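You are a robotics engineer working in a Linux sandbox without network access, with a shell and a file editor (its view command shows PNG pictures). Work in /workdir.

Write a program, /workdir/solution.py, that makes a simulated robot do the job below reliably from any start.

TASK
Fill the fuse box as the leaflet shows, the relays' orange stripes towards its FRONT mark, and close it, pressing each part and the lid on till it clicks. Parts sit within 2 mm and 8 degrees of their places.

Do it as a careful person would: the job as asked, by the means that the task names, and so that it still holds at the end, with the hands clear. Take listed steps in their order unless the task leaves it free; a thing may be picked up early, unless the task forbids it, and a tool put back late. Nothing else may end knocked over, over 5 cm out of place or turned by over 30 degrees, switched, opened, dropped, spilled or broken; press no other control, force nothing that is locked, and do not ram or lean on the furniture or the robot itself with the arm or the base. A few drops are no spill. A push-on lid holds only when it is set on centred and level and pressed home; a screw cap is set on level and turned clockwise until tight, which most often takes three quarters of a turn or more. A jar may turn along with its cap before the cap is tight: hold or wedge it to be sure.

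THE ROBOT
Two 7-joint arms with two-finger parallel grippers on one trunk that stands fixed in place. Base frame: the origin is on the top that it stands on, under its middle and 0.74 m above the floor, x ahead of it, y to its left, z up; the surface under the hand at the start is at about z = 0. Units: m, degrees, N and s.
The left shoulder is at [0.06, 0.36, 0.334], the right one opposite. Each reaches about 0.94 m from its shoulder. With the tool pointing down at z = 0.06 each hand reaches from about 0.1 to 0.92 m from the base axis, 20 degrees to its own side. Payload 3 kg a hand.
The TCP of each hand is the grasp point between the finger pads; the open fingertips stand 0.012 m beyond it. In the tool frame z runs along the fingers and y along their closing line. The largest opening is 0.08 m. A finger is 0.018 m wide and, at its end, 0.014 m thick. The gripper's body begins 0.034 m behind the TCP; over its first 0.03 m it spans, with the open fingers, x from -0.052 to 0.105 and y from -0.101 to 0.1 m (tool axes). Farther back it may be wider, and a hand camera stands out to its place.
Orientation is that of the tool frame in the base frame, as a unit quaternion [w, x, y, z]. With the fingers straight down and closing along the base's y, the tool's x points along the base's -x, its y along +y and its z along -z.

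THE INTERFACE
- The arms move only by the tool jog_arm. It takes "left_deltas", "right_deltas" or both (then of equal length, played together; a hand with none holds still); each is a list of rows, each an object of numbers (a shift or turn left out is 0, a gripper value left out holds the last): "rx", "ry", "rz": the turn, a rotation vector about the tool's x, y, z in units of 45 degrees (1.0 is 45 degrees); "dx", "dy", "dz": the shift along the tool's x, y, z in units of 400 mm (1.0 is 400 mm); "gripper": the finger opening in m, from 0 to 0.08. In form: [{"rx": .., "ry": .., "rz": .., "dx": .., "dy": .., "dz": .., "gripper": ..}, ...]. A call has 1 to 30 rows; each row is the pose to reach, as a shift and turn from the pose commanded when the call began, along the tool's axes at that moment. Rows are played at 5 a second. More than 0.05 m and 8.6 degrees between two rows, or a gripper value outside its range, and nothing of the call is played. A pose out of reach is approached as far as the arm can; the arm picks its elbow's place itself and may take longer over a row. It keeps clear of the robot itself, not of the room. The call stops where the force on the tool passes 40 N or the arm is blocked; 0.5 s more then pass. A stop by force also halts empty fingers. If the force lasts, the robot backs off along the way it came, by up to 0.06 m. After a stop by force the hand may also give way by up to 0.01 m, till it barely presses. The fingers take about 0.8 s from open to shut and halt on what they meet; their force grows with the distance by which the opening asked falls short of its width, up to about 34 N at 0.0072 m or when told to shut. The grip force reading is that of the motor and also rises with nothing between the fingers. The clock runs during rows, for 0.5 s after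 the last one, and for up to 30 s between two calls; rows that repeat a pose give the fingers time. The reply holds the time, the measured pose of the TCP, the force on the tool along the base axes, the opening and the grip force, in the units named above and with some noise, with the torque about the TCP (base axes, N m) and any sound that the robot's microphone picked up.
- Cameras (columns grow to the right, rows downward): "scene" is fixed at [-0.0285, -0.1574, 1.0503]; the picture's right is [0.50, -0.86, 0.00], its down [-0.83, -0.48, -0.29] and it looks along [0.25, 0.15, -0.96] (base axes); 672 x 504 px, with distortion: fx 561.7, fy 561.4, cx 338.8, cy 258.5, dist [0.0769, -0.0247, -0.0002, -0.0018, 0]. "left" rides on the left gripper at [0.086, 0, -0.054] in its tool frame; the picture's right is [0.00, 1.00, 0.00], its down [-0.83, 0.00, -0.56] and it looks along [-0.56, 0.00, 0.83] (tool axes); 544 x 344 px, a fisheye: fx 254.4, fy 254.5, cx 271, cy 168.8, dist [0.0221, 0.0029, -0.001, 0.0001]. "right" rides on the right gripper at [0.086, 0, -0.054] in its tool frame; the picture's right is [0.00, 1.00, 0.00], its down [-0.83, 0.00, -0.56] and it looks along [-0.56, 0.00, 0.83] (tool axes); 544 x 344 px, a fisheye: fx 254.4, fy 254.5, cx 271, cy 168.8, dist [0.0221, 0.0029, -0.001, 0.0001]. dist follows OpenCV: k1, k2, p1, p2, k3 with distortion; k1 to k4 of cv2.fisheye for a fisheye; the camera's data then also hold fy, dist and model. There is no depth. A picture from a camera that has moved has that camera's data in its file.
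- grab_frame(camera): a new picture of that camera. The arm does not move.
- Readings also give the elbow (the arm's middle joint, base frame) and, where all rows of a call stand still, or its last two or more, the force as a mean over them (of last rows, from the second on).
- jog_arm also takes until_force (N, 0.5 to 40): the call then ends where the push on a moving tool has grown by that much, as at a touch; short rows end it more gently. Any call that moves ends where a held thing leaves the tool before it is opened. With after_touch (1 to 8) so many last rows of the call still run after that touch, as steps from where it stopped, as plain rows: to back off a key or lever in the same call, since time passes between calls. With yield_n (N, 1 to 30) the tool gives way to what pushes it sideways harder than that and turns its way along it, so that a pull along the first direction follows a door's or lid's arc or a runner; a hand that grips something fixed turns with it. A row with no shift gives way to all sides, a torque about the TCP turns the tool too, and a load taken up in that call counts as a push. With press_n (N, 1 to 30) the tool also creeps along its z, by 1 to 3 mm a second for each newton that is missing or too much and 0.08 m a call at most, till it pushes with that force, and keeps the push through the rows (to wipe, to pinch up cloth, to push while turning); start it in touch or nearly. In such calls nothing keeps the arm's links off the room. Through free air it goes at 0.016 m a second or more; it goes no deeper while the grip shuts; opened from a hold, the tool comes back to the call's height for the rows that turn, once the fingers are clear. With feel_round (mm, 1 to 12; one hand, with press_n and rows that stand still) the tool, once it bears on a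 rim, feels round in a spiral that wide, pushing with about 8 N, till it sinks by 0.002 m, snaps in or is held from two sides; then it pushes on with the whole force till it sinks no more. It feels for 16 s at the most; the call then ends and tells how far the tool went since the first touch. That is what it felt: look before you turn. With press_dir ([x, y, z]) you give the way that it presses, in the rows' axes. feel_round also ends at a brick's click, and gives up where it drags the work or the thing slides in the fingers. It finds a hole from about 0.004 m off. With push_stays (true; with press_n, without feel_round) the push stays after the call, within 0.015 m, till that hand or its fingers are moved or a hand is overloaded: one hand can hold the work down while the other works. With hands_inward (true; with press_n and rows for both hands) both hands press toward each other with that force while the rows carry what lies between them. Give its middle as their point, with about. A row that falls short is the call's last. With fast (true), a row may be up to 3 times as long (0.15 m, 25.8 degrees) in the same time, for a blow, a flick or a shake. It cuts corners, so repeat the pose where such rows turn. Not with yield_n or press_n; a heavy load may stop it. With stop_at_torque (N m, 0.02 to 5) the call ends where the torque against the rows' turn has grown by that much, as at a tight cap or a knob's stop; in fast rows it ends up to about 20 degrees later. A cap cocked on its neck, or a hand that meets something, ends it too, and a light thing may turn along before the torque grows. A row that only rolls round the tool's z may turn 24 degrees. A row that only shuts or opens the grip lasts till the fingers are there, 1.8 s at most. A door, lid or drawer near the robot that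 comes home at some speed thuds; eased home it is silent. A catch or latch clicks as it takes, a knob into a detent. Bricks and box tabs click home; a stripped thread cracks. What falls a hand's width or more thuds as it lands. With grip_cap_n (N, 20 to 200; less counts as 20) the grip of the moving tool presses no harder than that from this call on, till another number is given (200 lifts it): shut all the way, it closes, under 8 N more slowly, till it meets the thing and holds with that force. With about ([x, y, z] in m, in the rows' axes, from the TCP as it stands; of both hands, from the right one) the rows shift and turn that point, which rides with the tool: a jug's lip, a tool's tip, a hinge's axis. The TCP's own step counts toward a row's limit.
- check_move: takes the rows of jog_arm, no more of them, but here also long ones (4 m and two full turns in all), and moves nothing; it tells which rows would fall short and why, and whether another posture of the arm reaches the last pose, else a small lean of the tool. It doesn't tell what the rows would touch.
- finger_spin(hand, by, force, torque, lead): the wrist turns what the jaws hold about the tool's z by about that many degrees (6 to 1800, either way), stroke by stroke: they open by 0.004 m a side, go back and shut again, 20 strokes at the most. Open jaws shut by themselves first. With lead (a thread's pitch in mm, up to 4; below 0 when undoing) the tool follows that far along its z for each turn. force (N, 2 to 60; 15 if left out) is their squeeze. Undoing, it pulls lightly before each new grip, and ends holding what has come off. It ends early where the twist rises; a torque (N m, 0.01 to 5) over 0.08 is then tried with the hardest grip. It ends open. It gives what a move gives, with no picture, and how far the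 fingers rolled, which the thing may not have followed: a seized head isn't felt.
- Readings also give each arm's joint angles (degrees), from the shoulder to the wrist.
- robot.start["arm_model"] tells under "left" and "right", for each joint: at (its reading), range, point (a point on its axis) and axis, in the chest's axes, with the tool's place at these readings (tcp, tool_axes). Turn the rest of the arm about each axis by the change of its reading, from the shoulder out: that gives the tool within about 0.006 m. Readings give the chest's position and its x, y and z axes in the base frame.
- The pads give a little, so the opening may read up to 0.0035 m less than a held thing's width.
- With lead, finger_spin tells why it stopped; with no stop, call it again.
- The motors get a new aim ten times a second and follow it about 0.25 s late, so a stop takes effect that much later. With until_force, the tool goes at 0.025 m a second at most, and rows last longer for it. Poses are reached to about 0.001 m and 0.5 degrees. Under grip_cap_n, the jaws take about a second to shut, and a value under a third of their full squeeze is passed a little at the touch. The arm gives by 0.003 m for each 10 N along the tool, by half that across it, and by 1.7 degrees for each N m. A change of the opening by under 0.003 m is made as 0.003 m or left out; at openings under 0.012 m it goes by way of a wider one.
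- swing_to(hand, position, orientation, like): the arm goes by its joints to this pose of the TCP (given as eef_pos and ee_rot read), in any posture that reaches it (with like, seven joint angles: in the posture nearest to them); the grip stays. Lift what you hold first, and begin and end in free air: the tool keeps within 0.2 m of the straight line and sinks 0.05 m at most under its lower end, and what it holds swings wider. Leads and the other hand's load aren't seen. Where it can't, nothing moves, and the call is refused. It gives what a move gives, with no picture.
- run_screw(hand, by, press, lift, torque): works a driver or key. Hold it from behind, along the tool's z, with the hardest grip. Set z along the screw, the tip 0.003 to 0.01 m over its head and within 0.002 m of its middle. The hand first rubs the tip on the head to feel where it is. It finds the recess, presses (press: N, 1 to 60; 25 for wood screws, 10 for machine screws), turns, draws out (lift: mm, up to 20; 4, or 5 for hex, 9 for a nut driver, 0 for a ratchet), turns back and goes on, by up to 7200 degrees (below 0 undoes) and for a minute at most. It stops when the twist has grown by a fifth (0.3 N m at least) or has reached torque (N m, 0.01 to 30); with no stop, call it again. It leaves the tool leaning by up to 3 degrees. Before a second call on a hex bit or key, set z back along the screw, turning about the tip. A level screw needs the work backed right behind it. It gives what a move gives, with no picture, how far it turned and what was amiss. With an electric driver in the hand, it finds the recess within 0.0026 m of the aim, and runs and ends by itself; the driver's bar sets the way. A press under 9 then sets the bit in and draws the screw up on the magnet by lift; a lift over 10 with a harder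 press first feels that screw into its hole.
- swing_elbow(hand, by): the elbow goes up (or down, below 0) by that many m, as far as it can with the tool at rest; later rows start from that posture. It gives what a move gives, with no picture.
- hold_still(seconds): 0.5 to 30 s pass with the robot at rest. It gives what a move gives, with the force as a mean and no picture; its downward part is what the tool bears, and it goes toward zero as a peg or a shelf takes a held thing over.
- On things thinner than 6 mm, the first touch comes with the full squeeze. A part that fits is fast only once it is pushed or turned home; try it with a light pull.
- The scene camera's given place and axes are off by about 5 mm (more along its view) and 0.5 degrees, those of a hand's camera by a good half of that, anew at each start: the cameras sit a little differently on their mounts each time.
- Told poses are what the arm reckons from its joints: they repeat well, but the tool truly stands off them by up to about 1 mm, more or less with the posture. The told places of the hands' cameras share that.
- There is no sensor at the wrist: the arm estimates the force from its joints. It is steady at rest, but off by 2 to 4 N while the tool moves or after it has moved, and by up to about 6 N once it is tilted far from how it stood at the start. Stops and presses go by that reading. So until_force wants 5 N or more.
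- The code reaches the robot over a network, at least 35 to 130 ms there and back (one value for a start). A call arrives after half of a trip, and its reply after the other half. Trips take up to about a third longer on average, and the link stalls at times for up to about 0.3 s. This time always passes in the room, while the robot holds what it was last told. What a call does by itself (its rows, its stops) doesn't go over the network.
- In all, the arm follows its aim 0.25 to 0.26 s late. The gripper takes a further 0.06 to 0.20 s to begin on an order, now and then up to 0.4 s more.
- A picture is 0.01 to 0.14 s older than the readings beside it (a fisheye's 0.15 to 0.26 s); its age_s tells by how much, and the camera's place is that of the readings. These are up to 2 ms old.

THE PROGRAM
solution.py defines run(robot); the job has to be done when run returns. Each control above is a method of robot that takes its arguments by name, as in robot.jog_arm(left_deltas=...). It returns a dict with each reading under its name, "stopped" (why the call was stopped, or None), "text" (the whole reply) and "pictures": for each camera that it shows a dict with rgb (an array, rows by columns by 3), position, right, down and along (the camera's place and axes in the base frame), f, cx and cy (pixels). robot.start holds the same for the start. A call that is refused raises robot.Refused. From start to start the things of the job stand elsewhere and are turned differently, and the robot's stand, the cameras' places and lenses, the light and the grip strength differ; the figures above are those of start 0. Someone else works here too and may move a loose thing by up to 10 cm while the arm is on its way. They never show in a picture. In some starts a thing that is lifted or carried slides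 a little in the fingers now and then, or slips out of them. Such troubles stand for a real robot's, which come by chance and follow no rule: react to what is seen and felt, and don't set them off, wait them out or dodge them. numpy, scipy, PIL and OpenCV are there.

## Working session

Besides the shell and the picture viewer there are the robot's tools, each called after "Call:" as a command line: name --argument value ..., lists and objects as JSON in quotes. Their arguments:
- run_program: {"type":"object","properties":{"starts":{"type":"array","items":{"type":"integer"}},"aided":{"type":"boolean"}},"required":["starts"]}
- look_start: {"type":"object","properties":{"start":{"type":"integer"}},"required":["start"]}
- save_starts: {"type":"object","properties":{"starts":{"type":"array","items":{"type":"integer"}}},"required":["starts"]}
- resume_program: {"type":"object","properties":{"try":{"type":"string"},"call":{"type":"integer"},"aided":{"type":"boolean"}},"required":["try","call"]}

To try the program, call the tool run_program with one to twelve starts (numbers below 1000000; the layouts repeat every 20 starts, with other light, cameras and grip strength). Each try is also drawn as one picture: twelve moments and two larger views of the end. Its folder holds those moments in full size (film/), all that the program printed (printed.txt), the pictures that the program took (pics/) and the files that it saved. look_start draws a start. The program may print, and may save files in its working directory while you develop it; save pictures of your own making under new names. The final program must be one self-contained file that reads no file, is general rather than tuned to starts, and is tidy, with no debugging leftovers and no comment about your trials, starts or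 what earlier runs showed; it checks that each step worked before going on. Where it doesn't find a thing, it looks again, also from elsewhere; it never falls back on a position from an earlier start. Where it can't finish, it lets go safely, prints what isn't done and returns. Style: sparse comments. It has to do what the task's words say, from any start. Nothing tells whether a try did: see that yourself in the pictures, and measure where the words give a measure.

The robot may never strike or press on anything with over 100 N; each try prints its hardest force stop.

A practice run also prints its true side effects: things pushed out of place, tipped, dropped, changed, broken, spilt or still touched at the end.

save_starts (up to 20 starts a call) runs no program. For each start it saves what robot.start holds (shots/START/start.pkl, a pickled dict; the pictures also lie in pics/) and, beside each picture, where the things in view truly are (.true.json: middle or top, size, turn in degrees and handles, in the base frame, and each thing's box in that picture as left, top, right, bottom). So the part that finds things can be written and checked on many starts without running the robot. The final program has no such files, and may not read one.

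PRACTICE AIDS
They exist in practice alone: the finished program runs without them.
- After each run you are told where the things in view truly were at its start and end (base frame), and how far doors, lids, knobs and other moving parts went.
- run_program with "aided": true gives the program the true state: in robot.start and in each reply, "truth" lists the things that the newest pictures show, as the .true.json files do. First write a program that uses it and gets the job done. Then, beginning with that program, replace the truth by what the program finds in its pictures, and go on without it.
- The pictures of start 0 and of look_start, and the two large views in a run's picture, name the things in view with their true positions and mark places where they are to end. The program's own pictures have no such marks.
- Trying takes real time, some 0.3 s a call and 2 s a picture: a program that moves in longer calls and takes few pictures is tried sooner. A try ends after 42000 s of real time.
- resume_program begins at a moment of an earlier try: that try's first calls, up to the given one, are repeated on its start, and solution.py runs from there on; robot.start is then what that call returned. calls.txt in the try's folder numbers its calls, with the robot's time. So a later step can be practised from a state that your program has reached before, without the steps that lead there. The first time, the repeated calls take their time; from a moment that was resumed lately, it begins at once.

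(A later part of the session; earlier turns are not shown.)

View /workdir/v.png

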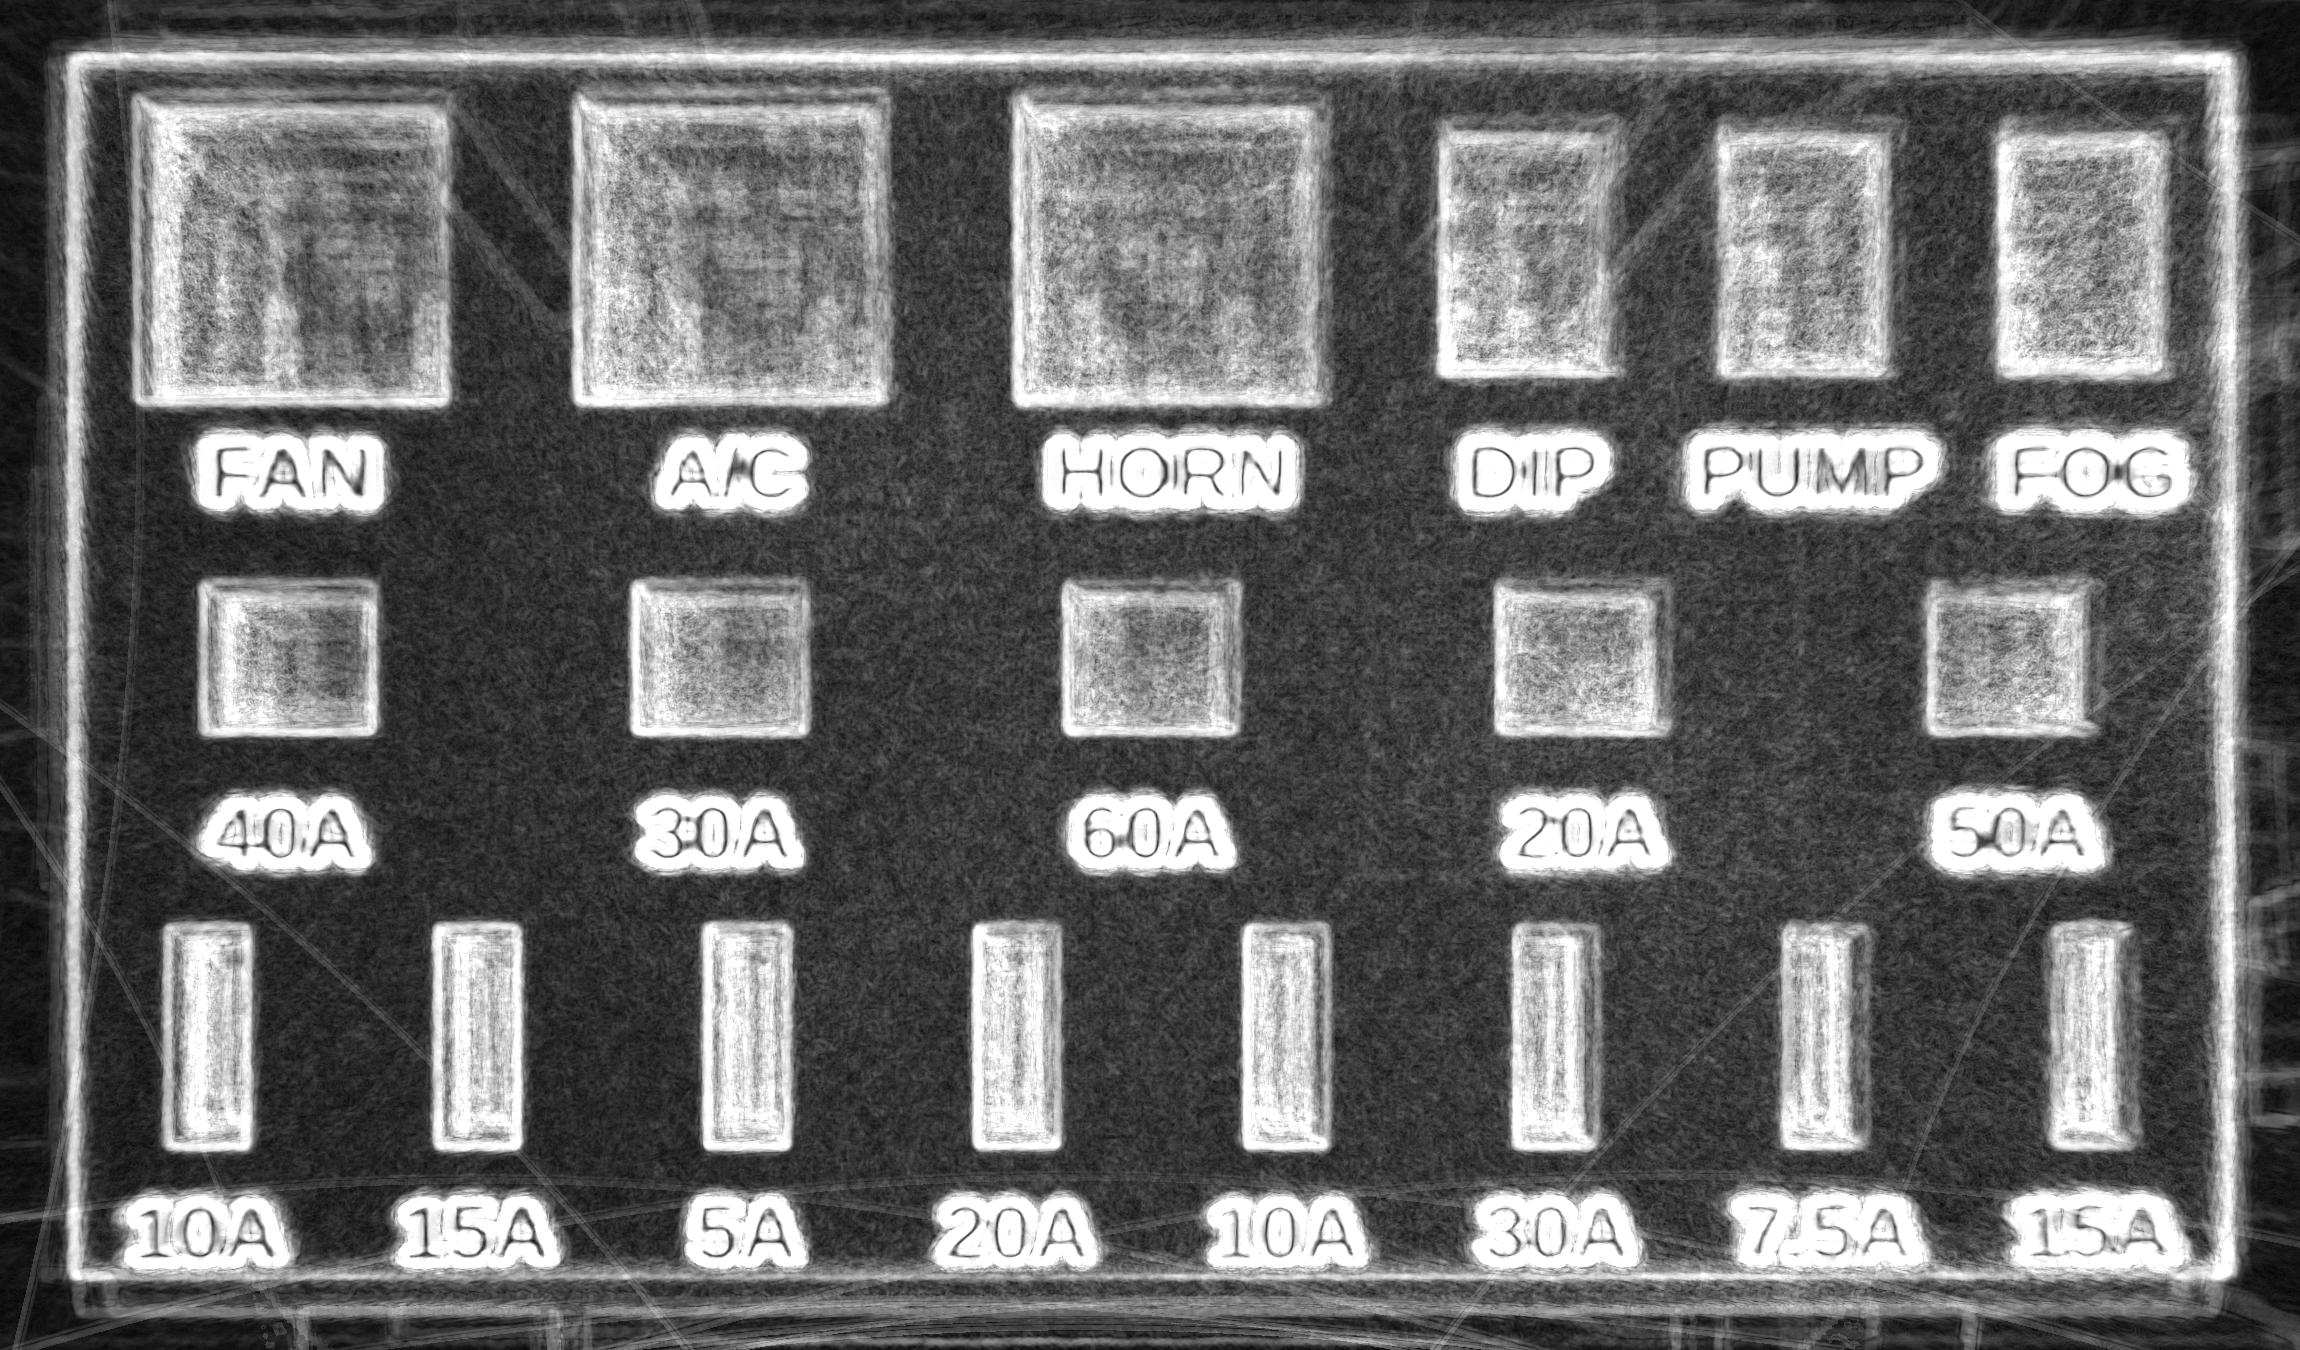

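```bash
cd /workdir && ls -la . dev runs && cat dev/base.py dev/kin.py dev/vis.py
```

```text
.:
total 9244
drwxr-xr-x  7 agent agent    4096 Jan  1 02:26 .
drwxr-xr-x 22 root  root     4096 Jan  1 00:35 ..
-rw-r--r--  1 agent agent     202 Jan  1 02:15 crop.py
drwxr-xr-x  2 agent agent    4096 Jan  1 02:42 dev
drwxr-xr-x  2 agent agent    4096 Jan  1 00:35 pics
drwxr-xr-x  7 agent agent    4096 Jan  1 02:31 runs
-rw-r--r--  1 agent agent     605 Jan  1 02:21 sheet.py
drwxr-xr-x 27 agent agent    4096 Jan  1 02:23 shots
-rw-r--r--  1 agent agent    4510 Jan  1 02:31 solution.py
drwxr-xr-x  3 agent agent    4096 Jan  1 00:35 start0
-rw-r--r--  1 agent agent    1107 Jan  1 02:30 t.py
-rw-r--r--  1 agent agent 1980212 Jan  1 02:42 v.png
-rw-r--r--  1 agent agent 3003905 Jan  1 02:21 v1.png
-rw-r--r--  1 agent agent 4427185 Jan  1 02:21 v2.png

dev:
total 9044
drwxr-xr-x 2 agent agent    4096 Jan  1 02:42 .
drwxr-xr-x 7 agent agent    4096 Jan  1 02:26 ..
-rw-r--r-- 1 agent agent    2428 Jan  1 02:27 ba.pkl
-rw-r--r-- 1 agent agent    3394 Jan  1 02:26 ba.py
-rw-r--r-- 1 agent agent    2483 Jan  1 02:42 ba2.pkl
-rw-r--r-- 1 agent agent    2692 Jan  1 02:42 ba2.py
-rw-r--r-- 1 agent agent    2320 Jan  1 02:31 base.py
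-rw-r--r-- 1 agent agent 9223808 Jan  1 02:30 boxplan.npy
-rw-r--r-- 1 agent agent    1734 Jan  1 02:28 kin.py
-rw-r--r-- 1 agent agent    1640 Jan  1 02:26 vis.py

runs:
total 28
drwxr-xr-x 7 agent agent 4096 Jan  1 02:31 .
drwxr-xr-x 7 agent agent 4096 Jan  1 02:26 ..
drwxr-xr-x 3 agent agent 4096 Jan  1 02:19 003_start17
drwxr-xr-x 4 agent agent 4096 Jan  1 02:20 004_start0
drwxr-xr-x 4 agent agent 4096 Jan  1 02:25 006_start0
drwxr-xr-x 4 agent agent 4096 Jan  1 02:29 007_start8
drwxr-xr-x 4 agent agent 4096 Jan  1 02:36 008_start0
import numpy as np, pickle, time
from scipy.spatial.transform import Rotation as Rot
DOWN=np.diag([-1.,1.,-1.])
def rz(d): return Rot.from_euler('z',d,degrees=True).as_matrix()
def ry(d): return Rot.from_euler('y',d,degrees=True).as_matrix()
def rx(d): return Rot.from_euler('x',d,degrees=True).as_matrix()
def qm(q): return Rot.from_quat([q[1],q[2],q[3],q[0]]).as_matrix()
class Bot:
    def __init__(s,robot):
        s.r=robot; s.last=robot.start; s.log=[]
        s.cmd={h:s.pose(h) for h in('left','right')}
    def pose(s,h): return np.array(s.last[h+'_eef_pos']),qm(s.last[h+'_ee_rot'])
    def rows(s,h,p,R=None,g=None,step=0.04,hold=0):
        p0,R0=s.cmd[h]
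        if R is None: R=R0
        d=R0.T@(np.array(p)-p0); w=Rot.from_matrix(R0.T@R).as_rotvec(degrees=True)
        n=max(1,int(np.ceil(max(np.linalg.norm(d)/step,np.linalg.norm(w)/8))))
        rows=[]
        for i in list(range(1,n+1))+[n]*hold:
            a=d*i/n/0.4; b=w*i/n/45
            r=dict(dx=a[0],dy=a[1],dz=a[2],rx=b[0],ry=b[1],rz=b[2])
            r={k:float(v) for k,v in r.items()}
            if g is not None: r['gripper']=float(g)
            rows.append(r)
        return rows
    def rep(s,h,tag):
        P,Q=s.pose(h); p,R=s.cmd[h]
        print(h,tag,np.round(p,4),'err',np.round((P-p)*1e3,1),np.round(Rot.from_matrix(Q@R.T).as_rotvec(degrees=True),2),'F',s.last[h+'_wrist_force'],'w',s.last[h+'_gripper_width'],s.last[h+'_finger_force'],'t',s.last['time_s'],s.last['stopped'],[l for l in s.last['text'].split(chr(10)) if 'sound' in l or 'click' in l or 'heard' in l],'J',np.round(s.last[h+'_joint angles']).astype(int))
    def go(s,h,p,R=None,g=None,step=0.04,hold=0,show=False,**kw):
        s.last=s.r.jog_arm(**{h+'_deltas':s.rows(h,p,R,g,step,hold)},**kw)
        s.cmd[h]=(np.array(p,float),s.cmd[h][1] if R is None else R)
        s.rep(h,'go')
        if s.last['stopped']: s.cmd[h]=s.pose(h)
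        if show: print(s.last['text'])
        return s.last
    def still(s,h,t=0.5):
        s.last=s.r.hold_still(seconds=t); s.rep(h,'still')
    def look(s,c,tag=''):
        r=s.r.grab_frame(camera=c)
        s.log.append(dict(tag=tag,cam=c,pic=r['pictures'][c],state={k:v for k,v in s.last.items() if k!='pictures'},truth=r.get('truth')))
        return r
    def save(s): pickle.dump(s.log,open('log.pkl','wb'))
def rodrigues(axis, angle):
    x, y, z = axis
    K = np.array([[0, -z, y], [z, 0, -x], [-y, x, 0]])
    return np.eye(3) + np.sin(angle) * K + (1 - np.cos(angle)) * K @ K

class Kin:
    def __init__(s, start, h):
        m = start['arm_model'][h]
        C = np.array(start['chest axes']).T; o = np.array(start['chest position'])
        s.q0 = np.radians(m['at']); s.lim = np.radians(m['range'])
        s.pts = np.array(m['point']) @ C.T + o
        s.ax = np.array(m['axis']) @ C.T; s.ax /= np.linalg.norm(s.ax, axis=1)[:, None]
        s.p0 = np.array(start[h + '_eef_pos']); s.R0 = qm(start[h + '_ee_rot'])
    def fk(s, q):
        R = np.eye(3); t = np.zeros(3); P = []; A = []
        for p, a, d in zip(s.pts, s.ax, q - s.q0):
            P.append(R @ p + t); A.append(R @ a)
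            Q = rodrigues(a, d); t = t + R @ (p - Q @ p); R = R @ Q
        return R @ s.p0 + t, R @ s.R0, np.array(P), np.array(A)
    def ik(s, p, R, q, pref=None, it=60):
        q = np.array(q, float)
        for i in range(it):
            x, Q, P, A = s.fk(q)
            e = np.r_[p - x, 0.3 * Rot.from_matrix(R @ Q.T).as_rotvec()]
            J = np.r_[np.cross(A, x - P).T, 0.3 * A.T]
            Ji = J.T @ np.linalg.inv(J @ J.T + 1e-4 * np.eye(6))
            dq = Ji @ e
            if i < it - 10:
                mid = s.lim.mean(1); half = (s.lim[:, 1] - s.lim[:, 0]) / 2
                u = (q - mid) / half
                g = -0.5 * u ** 9
                if pref is not None: g = g + 0.15 * (pref - q) * np.array([.2, 0, 1, 0, .3, 0, 0])
                dq += g - Ji @ (J @ g)
            q = np.clip(q + dq * min(1, 0.4 / (np.abs(dq).max() + 1e-9)), s.lim[:, 0] + 0.01, s.lim[:, 1] - 0.01)
        return q, np.linalg.norm(e)
import numpy as np, cv2, pickle
from scipy.spatial.transform import Rotation as Rot
from scipy.optimize import least_squares
def qm(q): return Rot.from_quat([q[1],q[2],q[3],q[0]]).as_matrix()
class Cam:
    def __init__(s,pic,corr=None):
        s.rgb=pic['rgb']; s.p=np.array(pic['position'],float)
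        R=np.array([pic['right'],pic['down'],pic['along']],float).T
        u,_,vt=np.linalg.svd(R); s.R=u@vt
        s.f=np.array([pic['f'],pic['fy']]); s.c=np.array([pic['cx'],pic['cy']]); s.k=np.array(pic['dist']); s.fish=pic['model']=='fisheye'
        if corr is not None:
            s.p=s.p+s.R@corr[:3]; s.R=s.R@Rot.from_rotvec(corr[3:]).as_matrix()
    def proj(s,P):
        q=(np.asarray(P)-s.p)@s.R
        r=np.hypot(q[...,0],q[...,1])+1e-12
        t=np.arctan2(r,q[...,2]); t2=t*t; k=s.k
        td=t*(1+t2*(k[0]+t2*(k[1]+t2*(k[2]+t2*k[3]))))
        return q[...,:2]*(td/r)[...,None]*s.f+s.c
    def ray(s,uv):
        m=(np.asarray(uv,float)-s.c)/s.f; td=np.hypot(m[...,0],m[...,1])+1e-12; t=td.copy(); k=s.k
        for _ in range(6):
            t2=t*t; t=td/(1+t2*(k[0]+t2*(k[1]+t2*(k[2]+t2*k[3]))))
        d=np.concatenate([m*(np.sin(t)/td)[...,None],np.cos(t)[...,None]],-1)
        return d@s.R.T
    def hit(s,uv,z):
        d=s.ray(uv); return s.p+d*((z-s.p[2])/d[...,2])[...,None]
    def plan(s,x0,x1,y0,y1,z,res):
        X,Y=np.meshgrid(np.arange(x1,x0,-res),np.arange(y1,y0,-res),indexing='ij')
        uv=s.proj(np.stack([X,Y,X*0+z],-1)).astype(np.float32)
        return cv2.remap(s.rgb,uv[...,0],uv[...,1],cv2.INTER_CUBIC)
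def save(im,n='/workdir/v.png'): cv2.imwrite(n,im[...,::-1] if im.ndim==3 else im)
```

```bash
cd /workdir && cat dev/ba.py dev/ba2.py; cat solution.py | tail -80; cat crop.py sheet.py
```

```text
import sys; sys.path.insert(0,'/workdir/dev')
from vis import *
np.set_printoptions(precision=2,suppress=True,linewidth=200)
# px in first rectified picture
px=[(140,245),(300,246),(459,247),(591,248),(692,248),(793,248),(138,376),(295,377),(451,378),(608,379),(763,380),(110,521),(207,521),(304,522),(402,523),(499,523),(596,523),(693,524),(790,524)]
LAB=np.array([[0.35-v*0.0003,0.125-u*0.0003,0.042] for u,v in px])
HW=np.array([11,9.5,14.5,9,14,11,10,10,10,10,10,10,10,7.5,10,10,10,11,10])*1e-3
def measure(c,LAB,marg=0.0015,hh=0.0052):
    out=np.full((len(LAB),2),np.nan)
    g=c.rgb.astype(np.float32).mean(-1)
    for i,p in enumerate(LAB):
        res=0.0002; p=p.copy()
        for it in range(4):
            X,Y=np.meshgrid(np.arange(-hh-marg,hh+marg+1e-6,res),np.arange(-HW[i]-marg/2,HW[i]+marg/2+1e-6,res),indexing='ij')
            P=np.stack([X,Y,X*0],-1)+p
            uv=c.proj(P).astype(np.float32)
            if uv[...,0].min()<2 or uv[...,0].max()>541 or uv[...,1].min()<2 or uv[...,1].max()>341: break
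            a=cv2.remap(g,uv[...,0],uv[...,1],cv2.INTER_LINEAR)
            bg=np.percentile(a,35); hi=np.percentile(a,98)
            if hi<bg+40: break
            w=np.clip(a-bg-0.15*(hi-bg),0,None)
            cm=cv2.dilate(cv2.GaussianBlur(a,(0,0),1.5).max(0)[None],np.ones((1,25)))[0]
            w=w/np.maximum(cv2.GaussianBlur(cm[None],(0,0),8)[0]-bg,20)
            p=(P*w[...,None]).sum((0,1))/w.sum()
        else:
            border=np.concatenate([a[0],a[-1]])
            if np.percentile(border,95)<bg+0.35*(hi-bg): out[i]=c.proj(p)
    return out
def pnp(pic,LAB,uv,c0):
    ok=~np.isnan(uv[:,0])
    f=lambda x:np.r_[(Cam(pic,x).proj(LAB[ok])-uv[ok]).ravel(),x[:3]/0.02,x[3:]/0.05]
    r=least_squares(f,c0,loss='soft_l1',f_scale=0.3,x_scale=0.001)
    return r.x,np.median(np.abs(r.fun[:-6]))
if __name__=='__main__':
    L=[l for l in pickle.load(open('runs/006_start0/log.pkl','rb')) if l['tag']=='box']
    LAB,corr,pv=pickle.load(open('dev/ba.pkl','rb'))
    for rnd in range(6):
        UV=[measure(Cam(l['pic'],c),LAB,0.001) for l,c in zip(L,pv)]
        for k,l in enumerate(L):
            if rnd:
                e=np.linalg.norm(Cam(l['pic'],pv[k]).proj(LAB)-UV[k],axis=1); UV[k][e>(1.5 if rnd<3 else 0.5)]=np.nan
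        print([int((~np.isnan(u[:,0])).sum()) for u in UV])
        def f(x):
            lab=np.c_[x[:38].reshape(19,2),np.full(19,x[38])]
            r=[]
            for k,(l,u) in enumerate(zip(L,UV)):
                ok=~np.isnan(u[:,0]); d=x[51+6*k:57+6*k]
                c=Cam(l['pic'],(x[39:45] if l['cam']=='left' else x[45:51])+d)
                r+=[(c.proj(lab[ok])-u[ok]).ravel()/0.2,d[:3]/0.0004,d[3:]/0.001]
            return np.concatenate(r)
        x0=np.r_[LAB[:,:2].ravel(),LAB[0,2],corr['left'],corr['right'],np.zeros(6*len(L))]
        r=least_squares(f,x0,x_scale=0.001,max_nfev=30); x=r.x
        LAB=np.c_[x[:38].reshape(19,2),np.full(19,x[38])]; corr={'left':x[39:45],'right':x[45:51]}
        pv=[corr[l['cam']]+x[51+6*k:57+6*k] for k,l in enumerate(L)]
        print(rnd,np.median(np.abs(r.fun))*0.2,x[38],corr['left']*1e3,corr['right']*1e3)
    print(LAB*1e3)
    for k,(l,u) in enumerate(zip(L,UV)):
        c=Cam(l['pic'],pv[k]); d=x[51+6*k:57+6*k]
        print(k,l['cam'],c.R@d[:3]*1e3,c.R@d[3:]*1e3,np.nanmedian(np.abs(c.proj(LAB)-u)))
    pickle.dump((LAB,corr,pv),open('dev/ba.pkl','wb'))
import sys; sys.path.insert(0,'/workdir/dev')
from vis import *
from ba import measure
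np.set_printoptions(precision=2,suppress=True,linewidth=200)
L=[l for l in pickle.load(open('runs/006_start0/log.pkl','rb')) if l['tag']=='box']
LAB,corr,pv=pickle.load(open('dev/ba.pkl','rb'))
UV=[measure(Cam(l['pic'],c),LAB,0.001) for l,c in zip(L,pv)]
for k,l in enumerate(L):
    e=np.linalg.norm(Cam(l['pic'],pv[k]).proj(LAB)-UV[k],axis=1); UV[k][e>0.5]=np.nan
def f(x):
    lab=np.c_[x[:38].reshape(19,2),np.full(19,0.0502)]
    r=[]
    for k,(l,u) in enumerate(zip(L,UV)):
        ok=~np.isnan(u[:,0]); d=x[51+6*k:57+6*k]
        c=Cam(l['pic'],(x[39:45] if l['cam']=='left' else x[45:51])+d)
        if l['cam']=='left': c.p=c.p+np.r_[x[-2:],x[38]]
        r+=[(c.proj(lab[ok])-u[ok]).ravel()/0.12,d[:3]/0.0003,d[3:]/0.0007]
    return np.concatenate(r+[[x[38]/0.0005]])
x0=np.r_[LAB[:,:2].ravel(),0,corr['left'],corr['right'],np.zeros(6*len(L)+2)]
x=least_squares(f,x0,x_scale=0.001).x
LAB=np.c_[x[:38].reshape(19,2),np.full(19,0.0502)]; corr={'left':x[39:45],'right':x[45:51]}
print(corr['left']*1e3,corr['right']*1e3,x[-2:]*1e3,x[38]*1e3)
print(LAB.T*1e3)
print(x[51:-2].reshape(-1,6)*1e3)
pv=[corr[l['cam']]+x[51+6*k:57+6*k] for k,l in enumerate(L)]
pickle.dump((LAB,corr,pv,np.r_[x[-2:],x[38]]),open('dev/ba2.pkl','wb'))
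# socket edges
res=0.0001; acc=[]
for k in (0,1,3,4,5,6,8,10,12,13,14):
    c=Cam(L[k]['pic'],pv[k]); im=c.plan(0.18,0.33,-0.13,0.11,0.0501,res).astype(np.float32).mean(-1)
    acc.append(np.where(im>0,np.log(im+8),np.nan))
gx=np.nanmean([np.minimum(np.abs(cv2.Sobel(a,-1,0,1)),0.25) for a in acc],0); gy=np.nanmean([np.minimum(np.abs(cv2.Sobel(a,-1,1,0)),0.25) for a in acc],0)
im=np.clip(np.nan_to_num(np.hypot(gx,gy))*1000,0,255).astype(np.uint8)
save(im[100:1450,50:2350][::1,::1][:, :2300],'v.png')
def peak(pr,i0,w=7):
    s=cv2.GaussianBlur(pr[None].astype(np.float32),(0,0),1.5)[0]; i=i0-w+np.argmax(s[i0-w:i0+w+1]); return i+0.5*(s[i-1]-s[i+1])/(s[i-1]-2*s[i]+s[i+1])
def rect(xc,yc,hx,hy):
    U=lambda y:int(round((0.11-y)/res)); V=lambda x:int(round((0.33-x)/res))
    py=np.nanmean(gy[V(xc+hx*.7):V(xc-hx*.7)],0); px=np.nanmean(gx[:,U(yc+hy*.6):U(yc-hy*.6)],1)
    y=[0.11-res*peak(py,U(yc+s*hy)) for s in(1,-1)]; x=[0.33-res*peak(px,V(xc+s*hx)) for s in(1,-1)]
    return np.array([np.mean(x),np.mean(y),x[0]-x[1],y[0]-y[1]])*1e3
print('box',rect(.2541,-.0106,.0607,.1077))
for y in (75.25,31.6,-12.4): print(rect(.2958,y/1e3,.0153,.0153))
for y in (-48.1,-76,-103.9): print(rect(.2958,y/1e3,.0122,.0087))
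for y in (75.6,32.5,-10.5,-53.6,-96.75): print(rect(.2549,y/1e3,.0074,.0085))
for y in np.linspace(83.75,-104.9,8): print(rect(.217,y/1e3,.011,.004))
        d=R0.T@(np.array(p)-p0); w=Rot.from_matrix(R0.T@R).as_rotvec(degrees=True)
        n=max(1,int(np.ceil(max(np.linalg.norm(d)/step,np.linalg.norm(w)/8))))
        rows=[]
        for i in list(range(1,n+1))+[n]*hold:
            a=d*i/n/0.4; b=w*i/n/45
            r=dict(dx=a[0],dy=a[1],dz=a[2],rx=b[0],ry=b[1],rz=b[2])
            r={k:float(v) for k,v in r.items()}
            if g is not None: r['gripper']=float(g)
            rows.append(r)
        return rows
    def rep(s,h,tag):
        P,Q=s.pose(h); p,R=s.cmd[h]
        print(h,tag,np.round(p,4),'err',np.round((P-p)*1e3,1),np.round(Rot.from_matrix(Q@R.T).as_rotvec(degrees=True),2),'F',s.last[h+'_wrist_force'],'w',s.last[h+'_gripper_width'],s.last[h+'_finger_force'],'t',s.last['time_s'],s.last['stopped'],[l for l in s.last['text'].split(chr(10)) if 'sound' in l or 'click' in l or 'heard' in l],'J',np.round(s.last[h+'_joint angles']).astype(int))
    def go(s,h,p,R=None,g=None,step=0.04,hold=0,show=False,**kw):
        s.last=s.r.jog_arm(**{h+'_deltas':s.rows(h,p,R,g,step,hold)},**kw)
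        s.cmd[h]=(np.array(p,float),s.cmd[h][1] if R is None else R)
        s.rep(h,'go')
        if s.last['stopped']: s.cmd[h]=s.pose(h)
        if show: print(s.last['text'])
        return s.last
    def still(s,h,t=0.5):
        s.last=s.r.hold_still(seconds=t); s.rep(h,'still')
    def look(s,c,tag=''):
        r=s.r.grab_frame(camera=c)
        s.log.append(dict(tag=tag,cam=c,pic=r['pictures'][c],state={k:v for k,v in s.last.items() if k!='pictures'},truth=r.get('truth')))
        return r
    def save(s): pickle.dump(s.log,open('log.pkl','wb'))
def run(robot):
    b=Bot(robot)
    off={'left':np.array([-0.0001,-0.00075,0]),'right':np.array([0.0007,-0.00015,0])}
    def fine(h,p,R):
        p=np.array(p); t=p.copy()
        for i in range(3):
            b.go(h,t,R,hold=1)
            e=p-b.pose(h)[0]
            if np.abs(e[:2]).max()<0.00025: break
            t=t+e
    def touch(h,x,y,z0,z1,R):
        b.go(h,[x,y,z0],R,g=0.0,hold=3)
        b.go(h,[x,y,z1],R,step=0.001,until_force=5,show=False)
        b.still(h)
        b.go(h,[x,y,z0+0.01],R)
    def job(h,src,zg,dst,R,w,zbot):
        src=np.r_[src,0]+off[h]; dst=np.r_[dst,0]+off[h]
        b.go(h,src+[0,0,0.11],R,g=w+0.012)
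        fine(h,src+[0,0,zg+0.025],R); b.look(h,'pre')
        fine(h,src+[0,0,zg],R)
        b.go(h,b.cmd[h][0],R,g=0.0,hold=3); b.look(h,'grip')
        b.go(h,src+[0,0,zg+0.02],R,step=0.005)
        b.go(h,src+[0,0,0.11],R); b.look(h,'held')
        b.go(h,dst+[0,0,0.11],R)
        z0=0.055+(zg-zbot)+0.003
        fine(h,dst+[0,0,z0],R); b.look(h,'hover')
        p=b.cmd[h][0].copy()
        b.go(h,p-[0,0,0.028],R,step=0.001,until_force=6)
        b.look(h,'touch')
        p=b.cmd[h][0].copy()
        for i in range(1,9):
            r=b.go(h,p-[0,0,0.0015*i],R,hold=1,show=False)
            if 'click' in r['text']: print(r['text']); 
            if r[h+'_wrist_force'][2]>27 or r['stopped']: break
        b.look(h,'pressed')
        b.go(h,b.pose(h)[0]+[0,0,0.002],R)
        b.go(h,b.cmd[h][0],R,g=w+0.008,hold=3)
        b.go(h,dst+[0,0,0.11],R); b.look(h,'after')
    b.go('right',[0.45,-0.38,0.33],DOWN)
    h='left'; R=rz(-90)@DOWN
    b.go(h,[0.35,0.19,0.15],R)
    touch(h,0.335,0.19,0.04,0.018,R)
    b.go(h,[0.33,0.19,0.12],R); b.go(h,[0.255,0.01,0.12],R)
    touch(h,0.255,0.0115,0.08,0.058,R)
    b.go(h,[0.255,0.01,0.12],R)
    job(h,[0.297,0.225],0.049,[0.255+0.0415,-0.01+0.0859],R,0.028,0.0135)
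    job(h,[0.367,0.158],0.049,[0.255+0.0415,-0.01-0.0375],R,0.022,0.0135)
    b.go(h,[0.4,0.3,0.3],DOWN)
    h='right'; R=DOWN
    b.go(h,[0.38,-0.2,0.15],R)
    job(h,[0.382,-0.17],0.037,[0.255+0.0008,-0.01+0.0431],R,0.014,0.012)
    job(h,[0.302,-0.162],0.0365,[0.255-0.037,-0.01-0.0404],R,0.005,0.0135)
    b.save()
import sys,cv2
a=sys.argv
im=cv2.imread(a[1]); x0,y0,x1,y1,s=map(int,a[2:7])
cv2.imwrite(a[7] if len(a)>7 else '/workdir/v.png',cv2.resize(im[y0:y1,x0:x1],None,fx=s,fy=s,interpolation=cv2.INTER_CUBIC))
import sys,cv2,numpy as np
a=sys.argv[1:]
cols=int(a[0]); sc=float(a[1]); rot=int(a[2]); fs=a[3:]
ims=[]
for f in fs:
    im=cv2.imread(f)
    if rot: im=im[::-1,::-1].copy()
    im=cv2.resize(im,None,fx=sc,fy=sc,interpolation=cv2.INTER_CUBIC)
    cv2.putText(im,f.split('/')[-1],(4,16),0,0.5,(0,255,255),1)
    ims.append(im)
h=max(i.shape[0] for i in ims); w=max(i.shape[1] for i in ims)
ims=[cv2.copyMakeBorder(i,0,h-i.shape[0],0,w-i.shape[1],0) for i in ims]
while len(ims)%cols: ims.append(ims[0]*0)
cv2.imwrite('/workdir/v.png',np.vstack([np.hstack(ims[i:i+cols]) for i in range(0,len(ims),cols)]))
```

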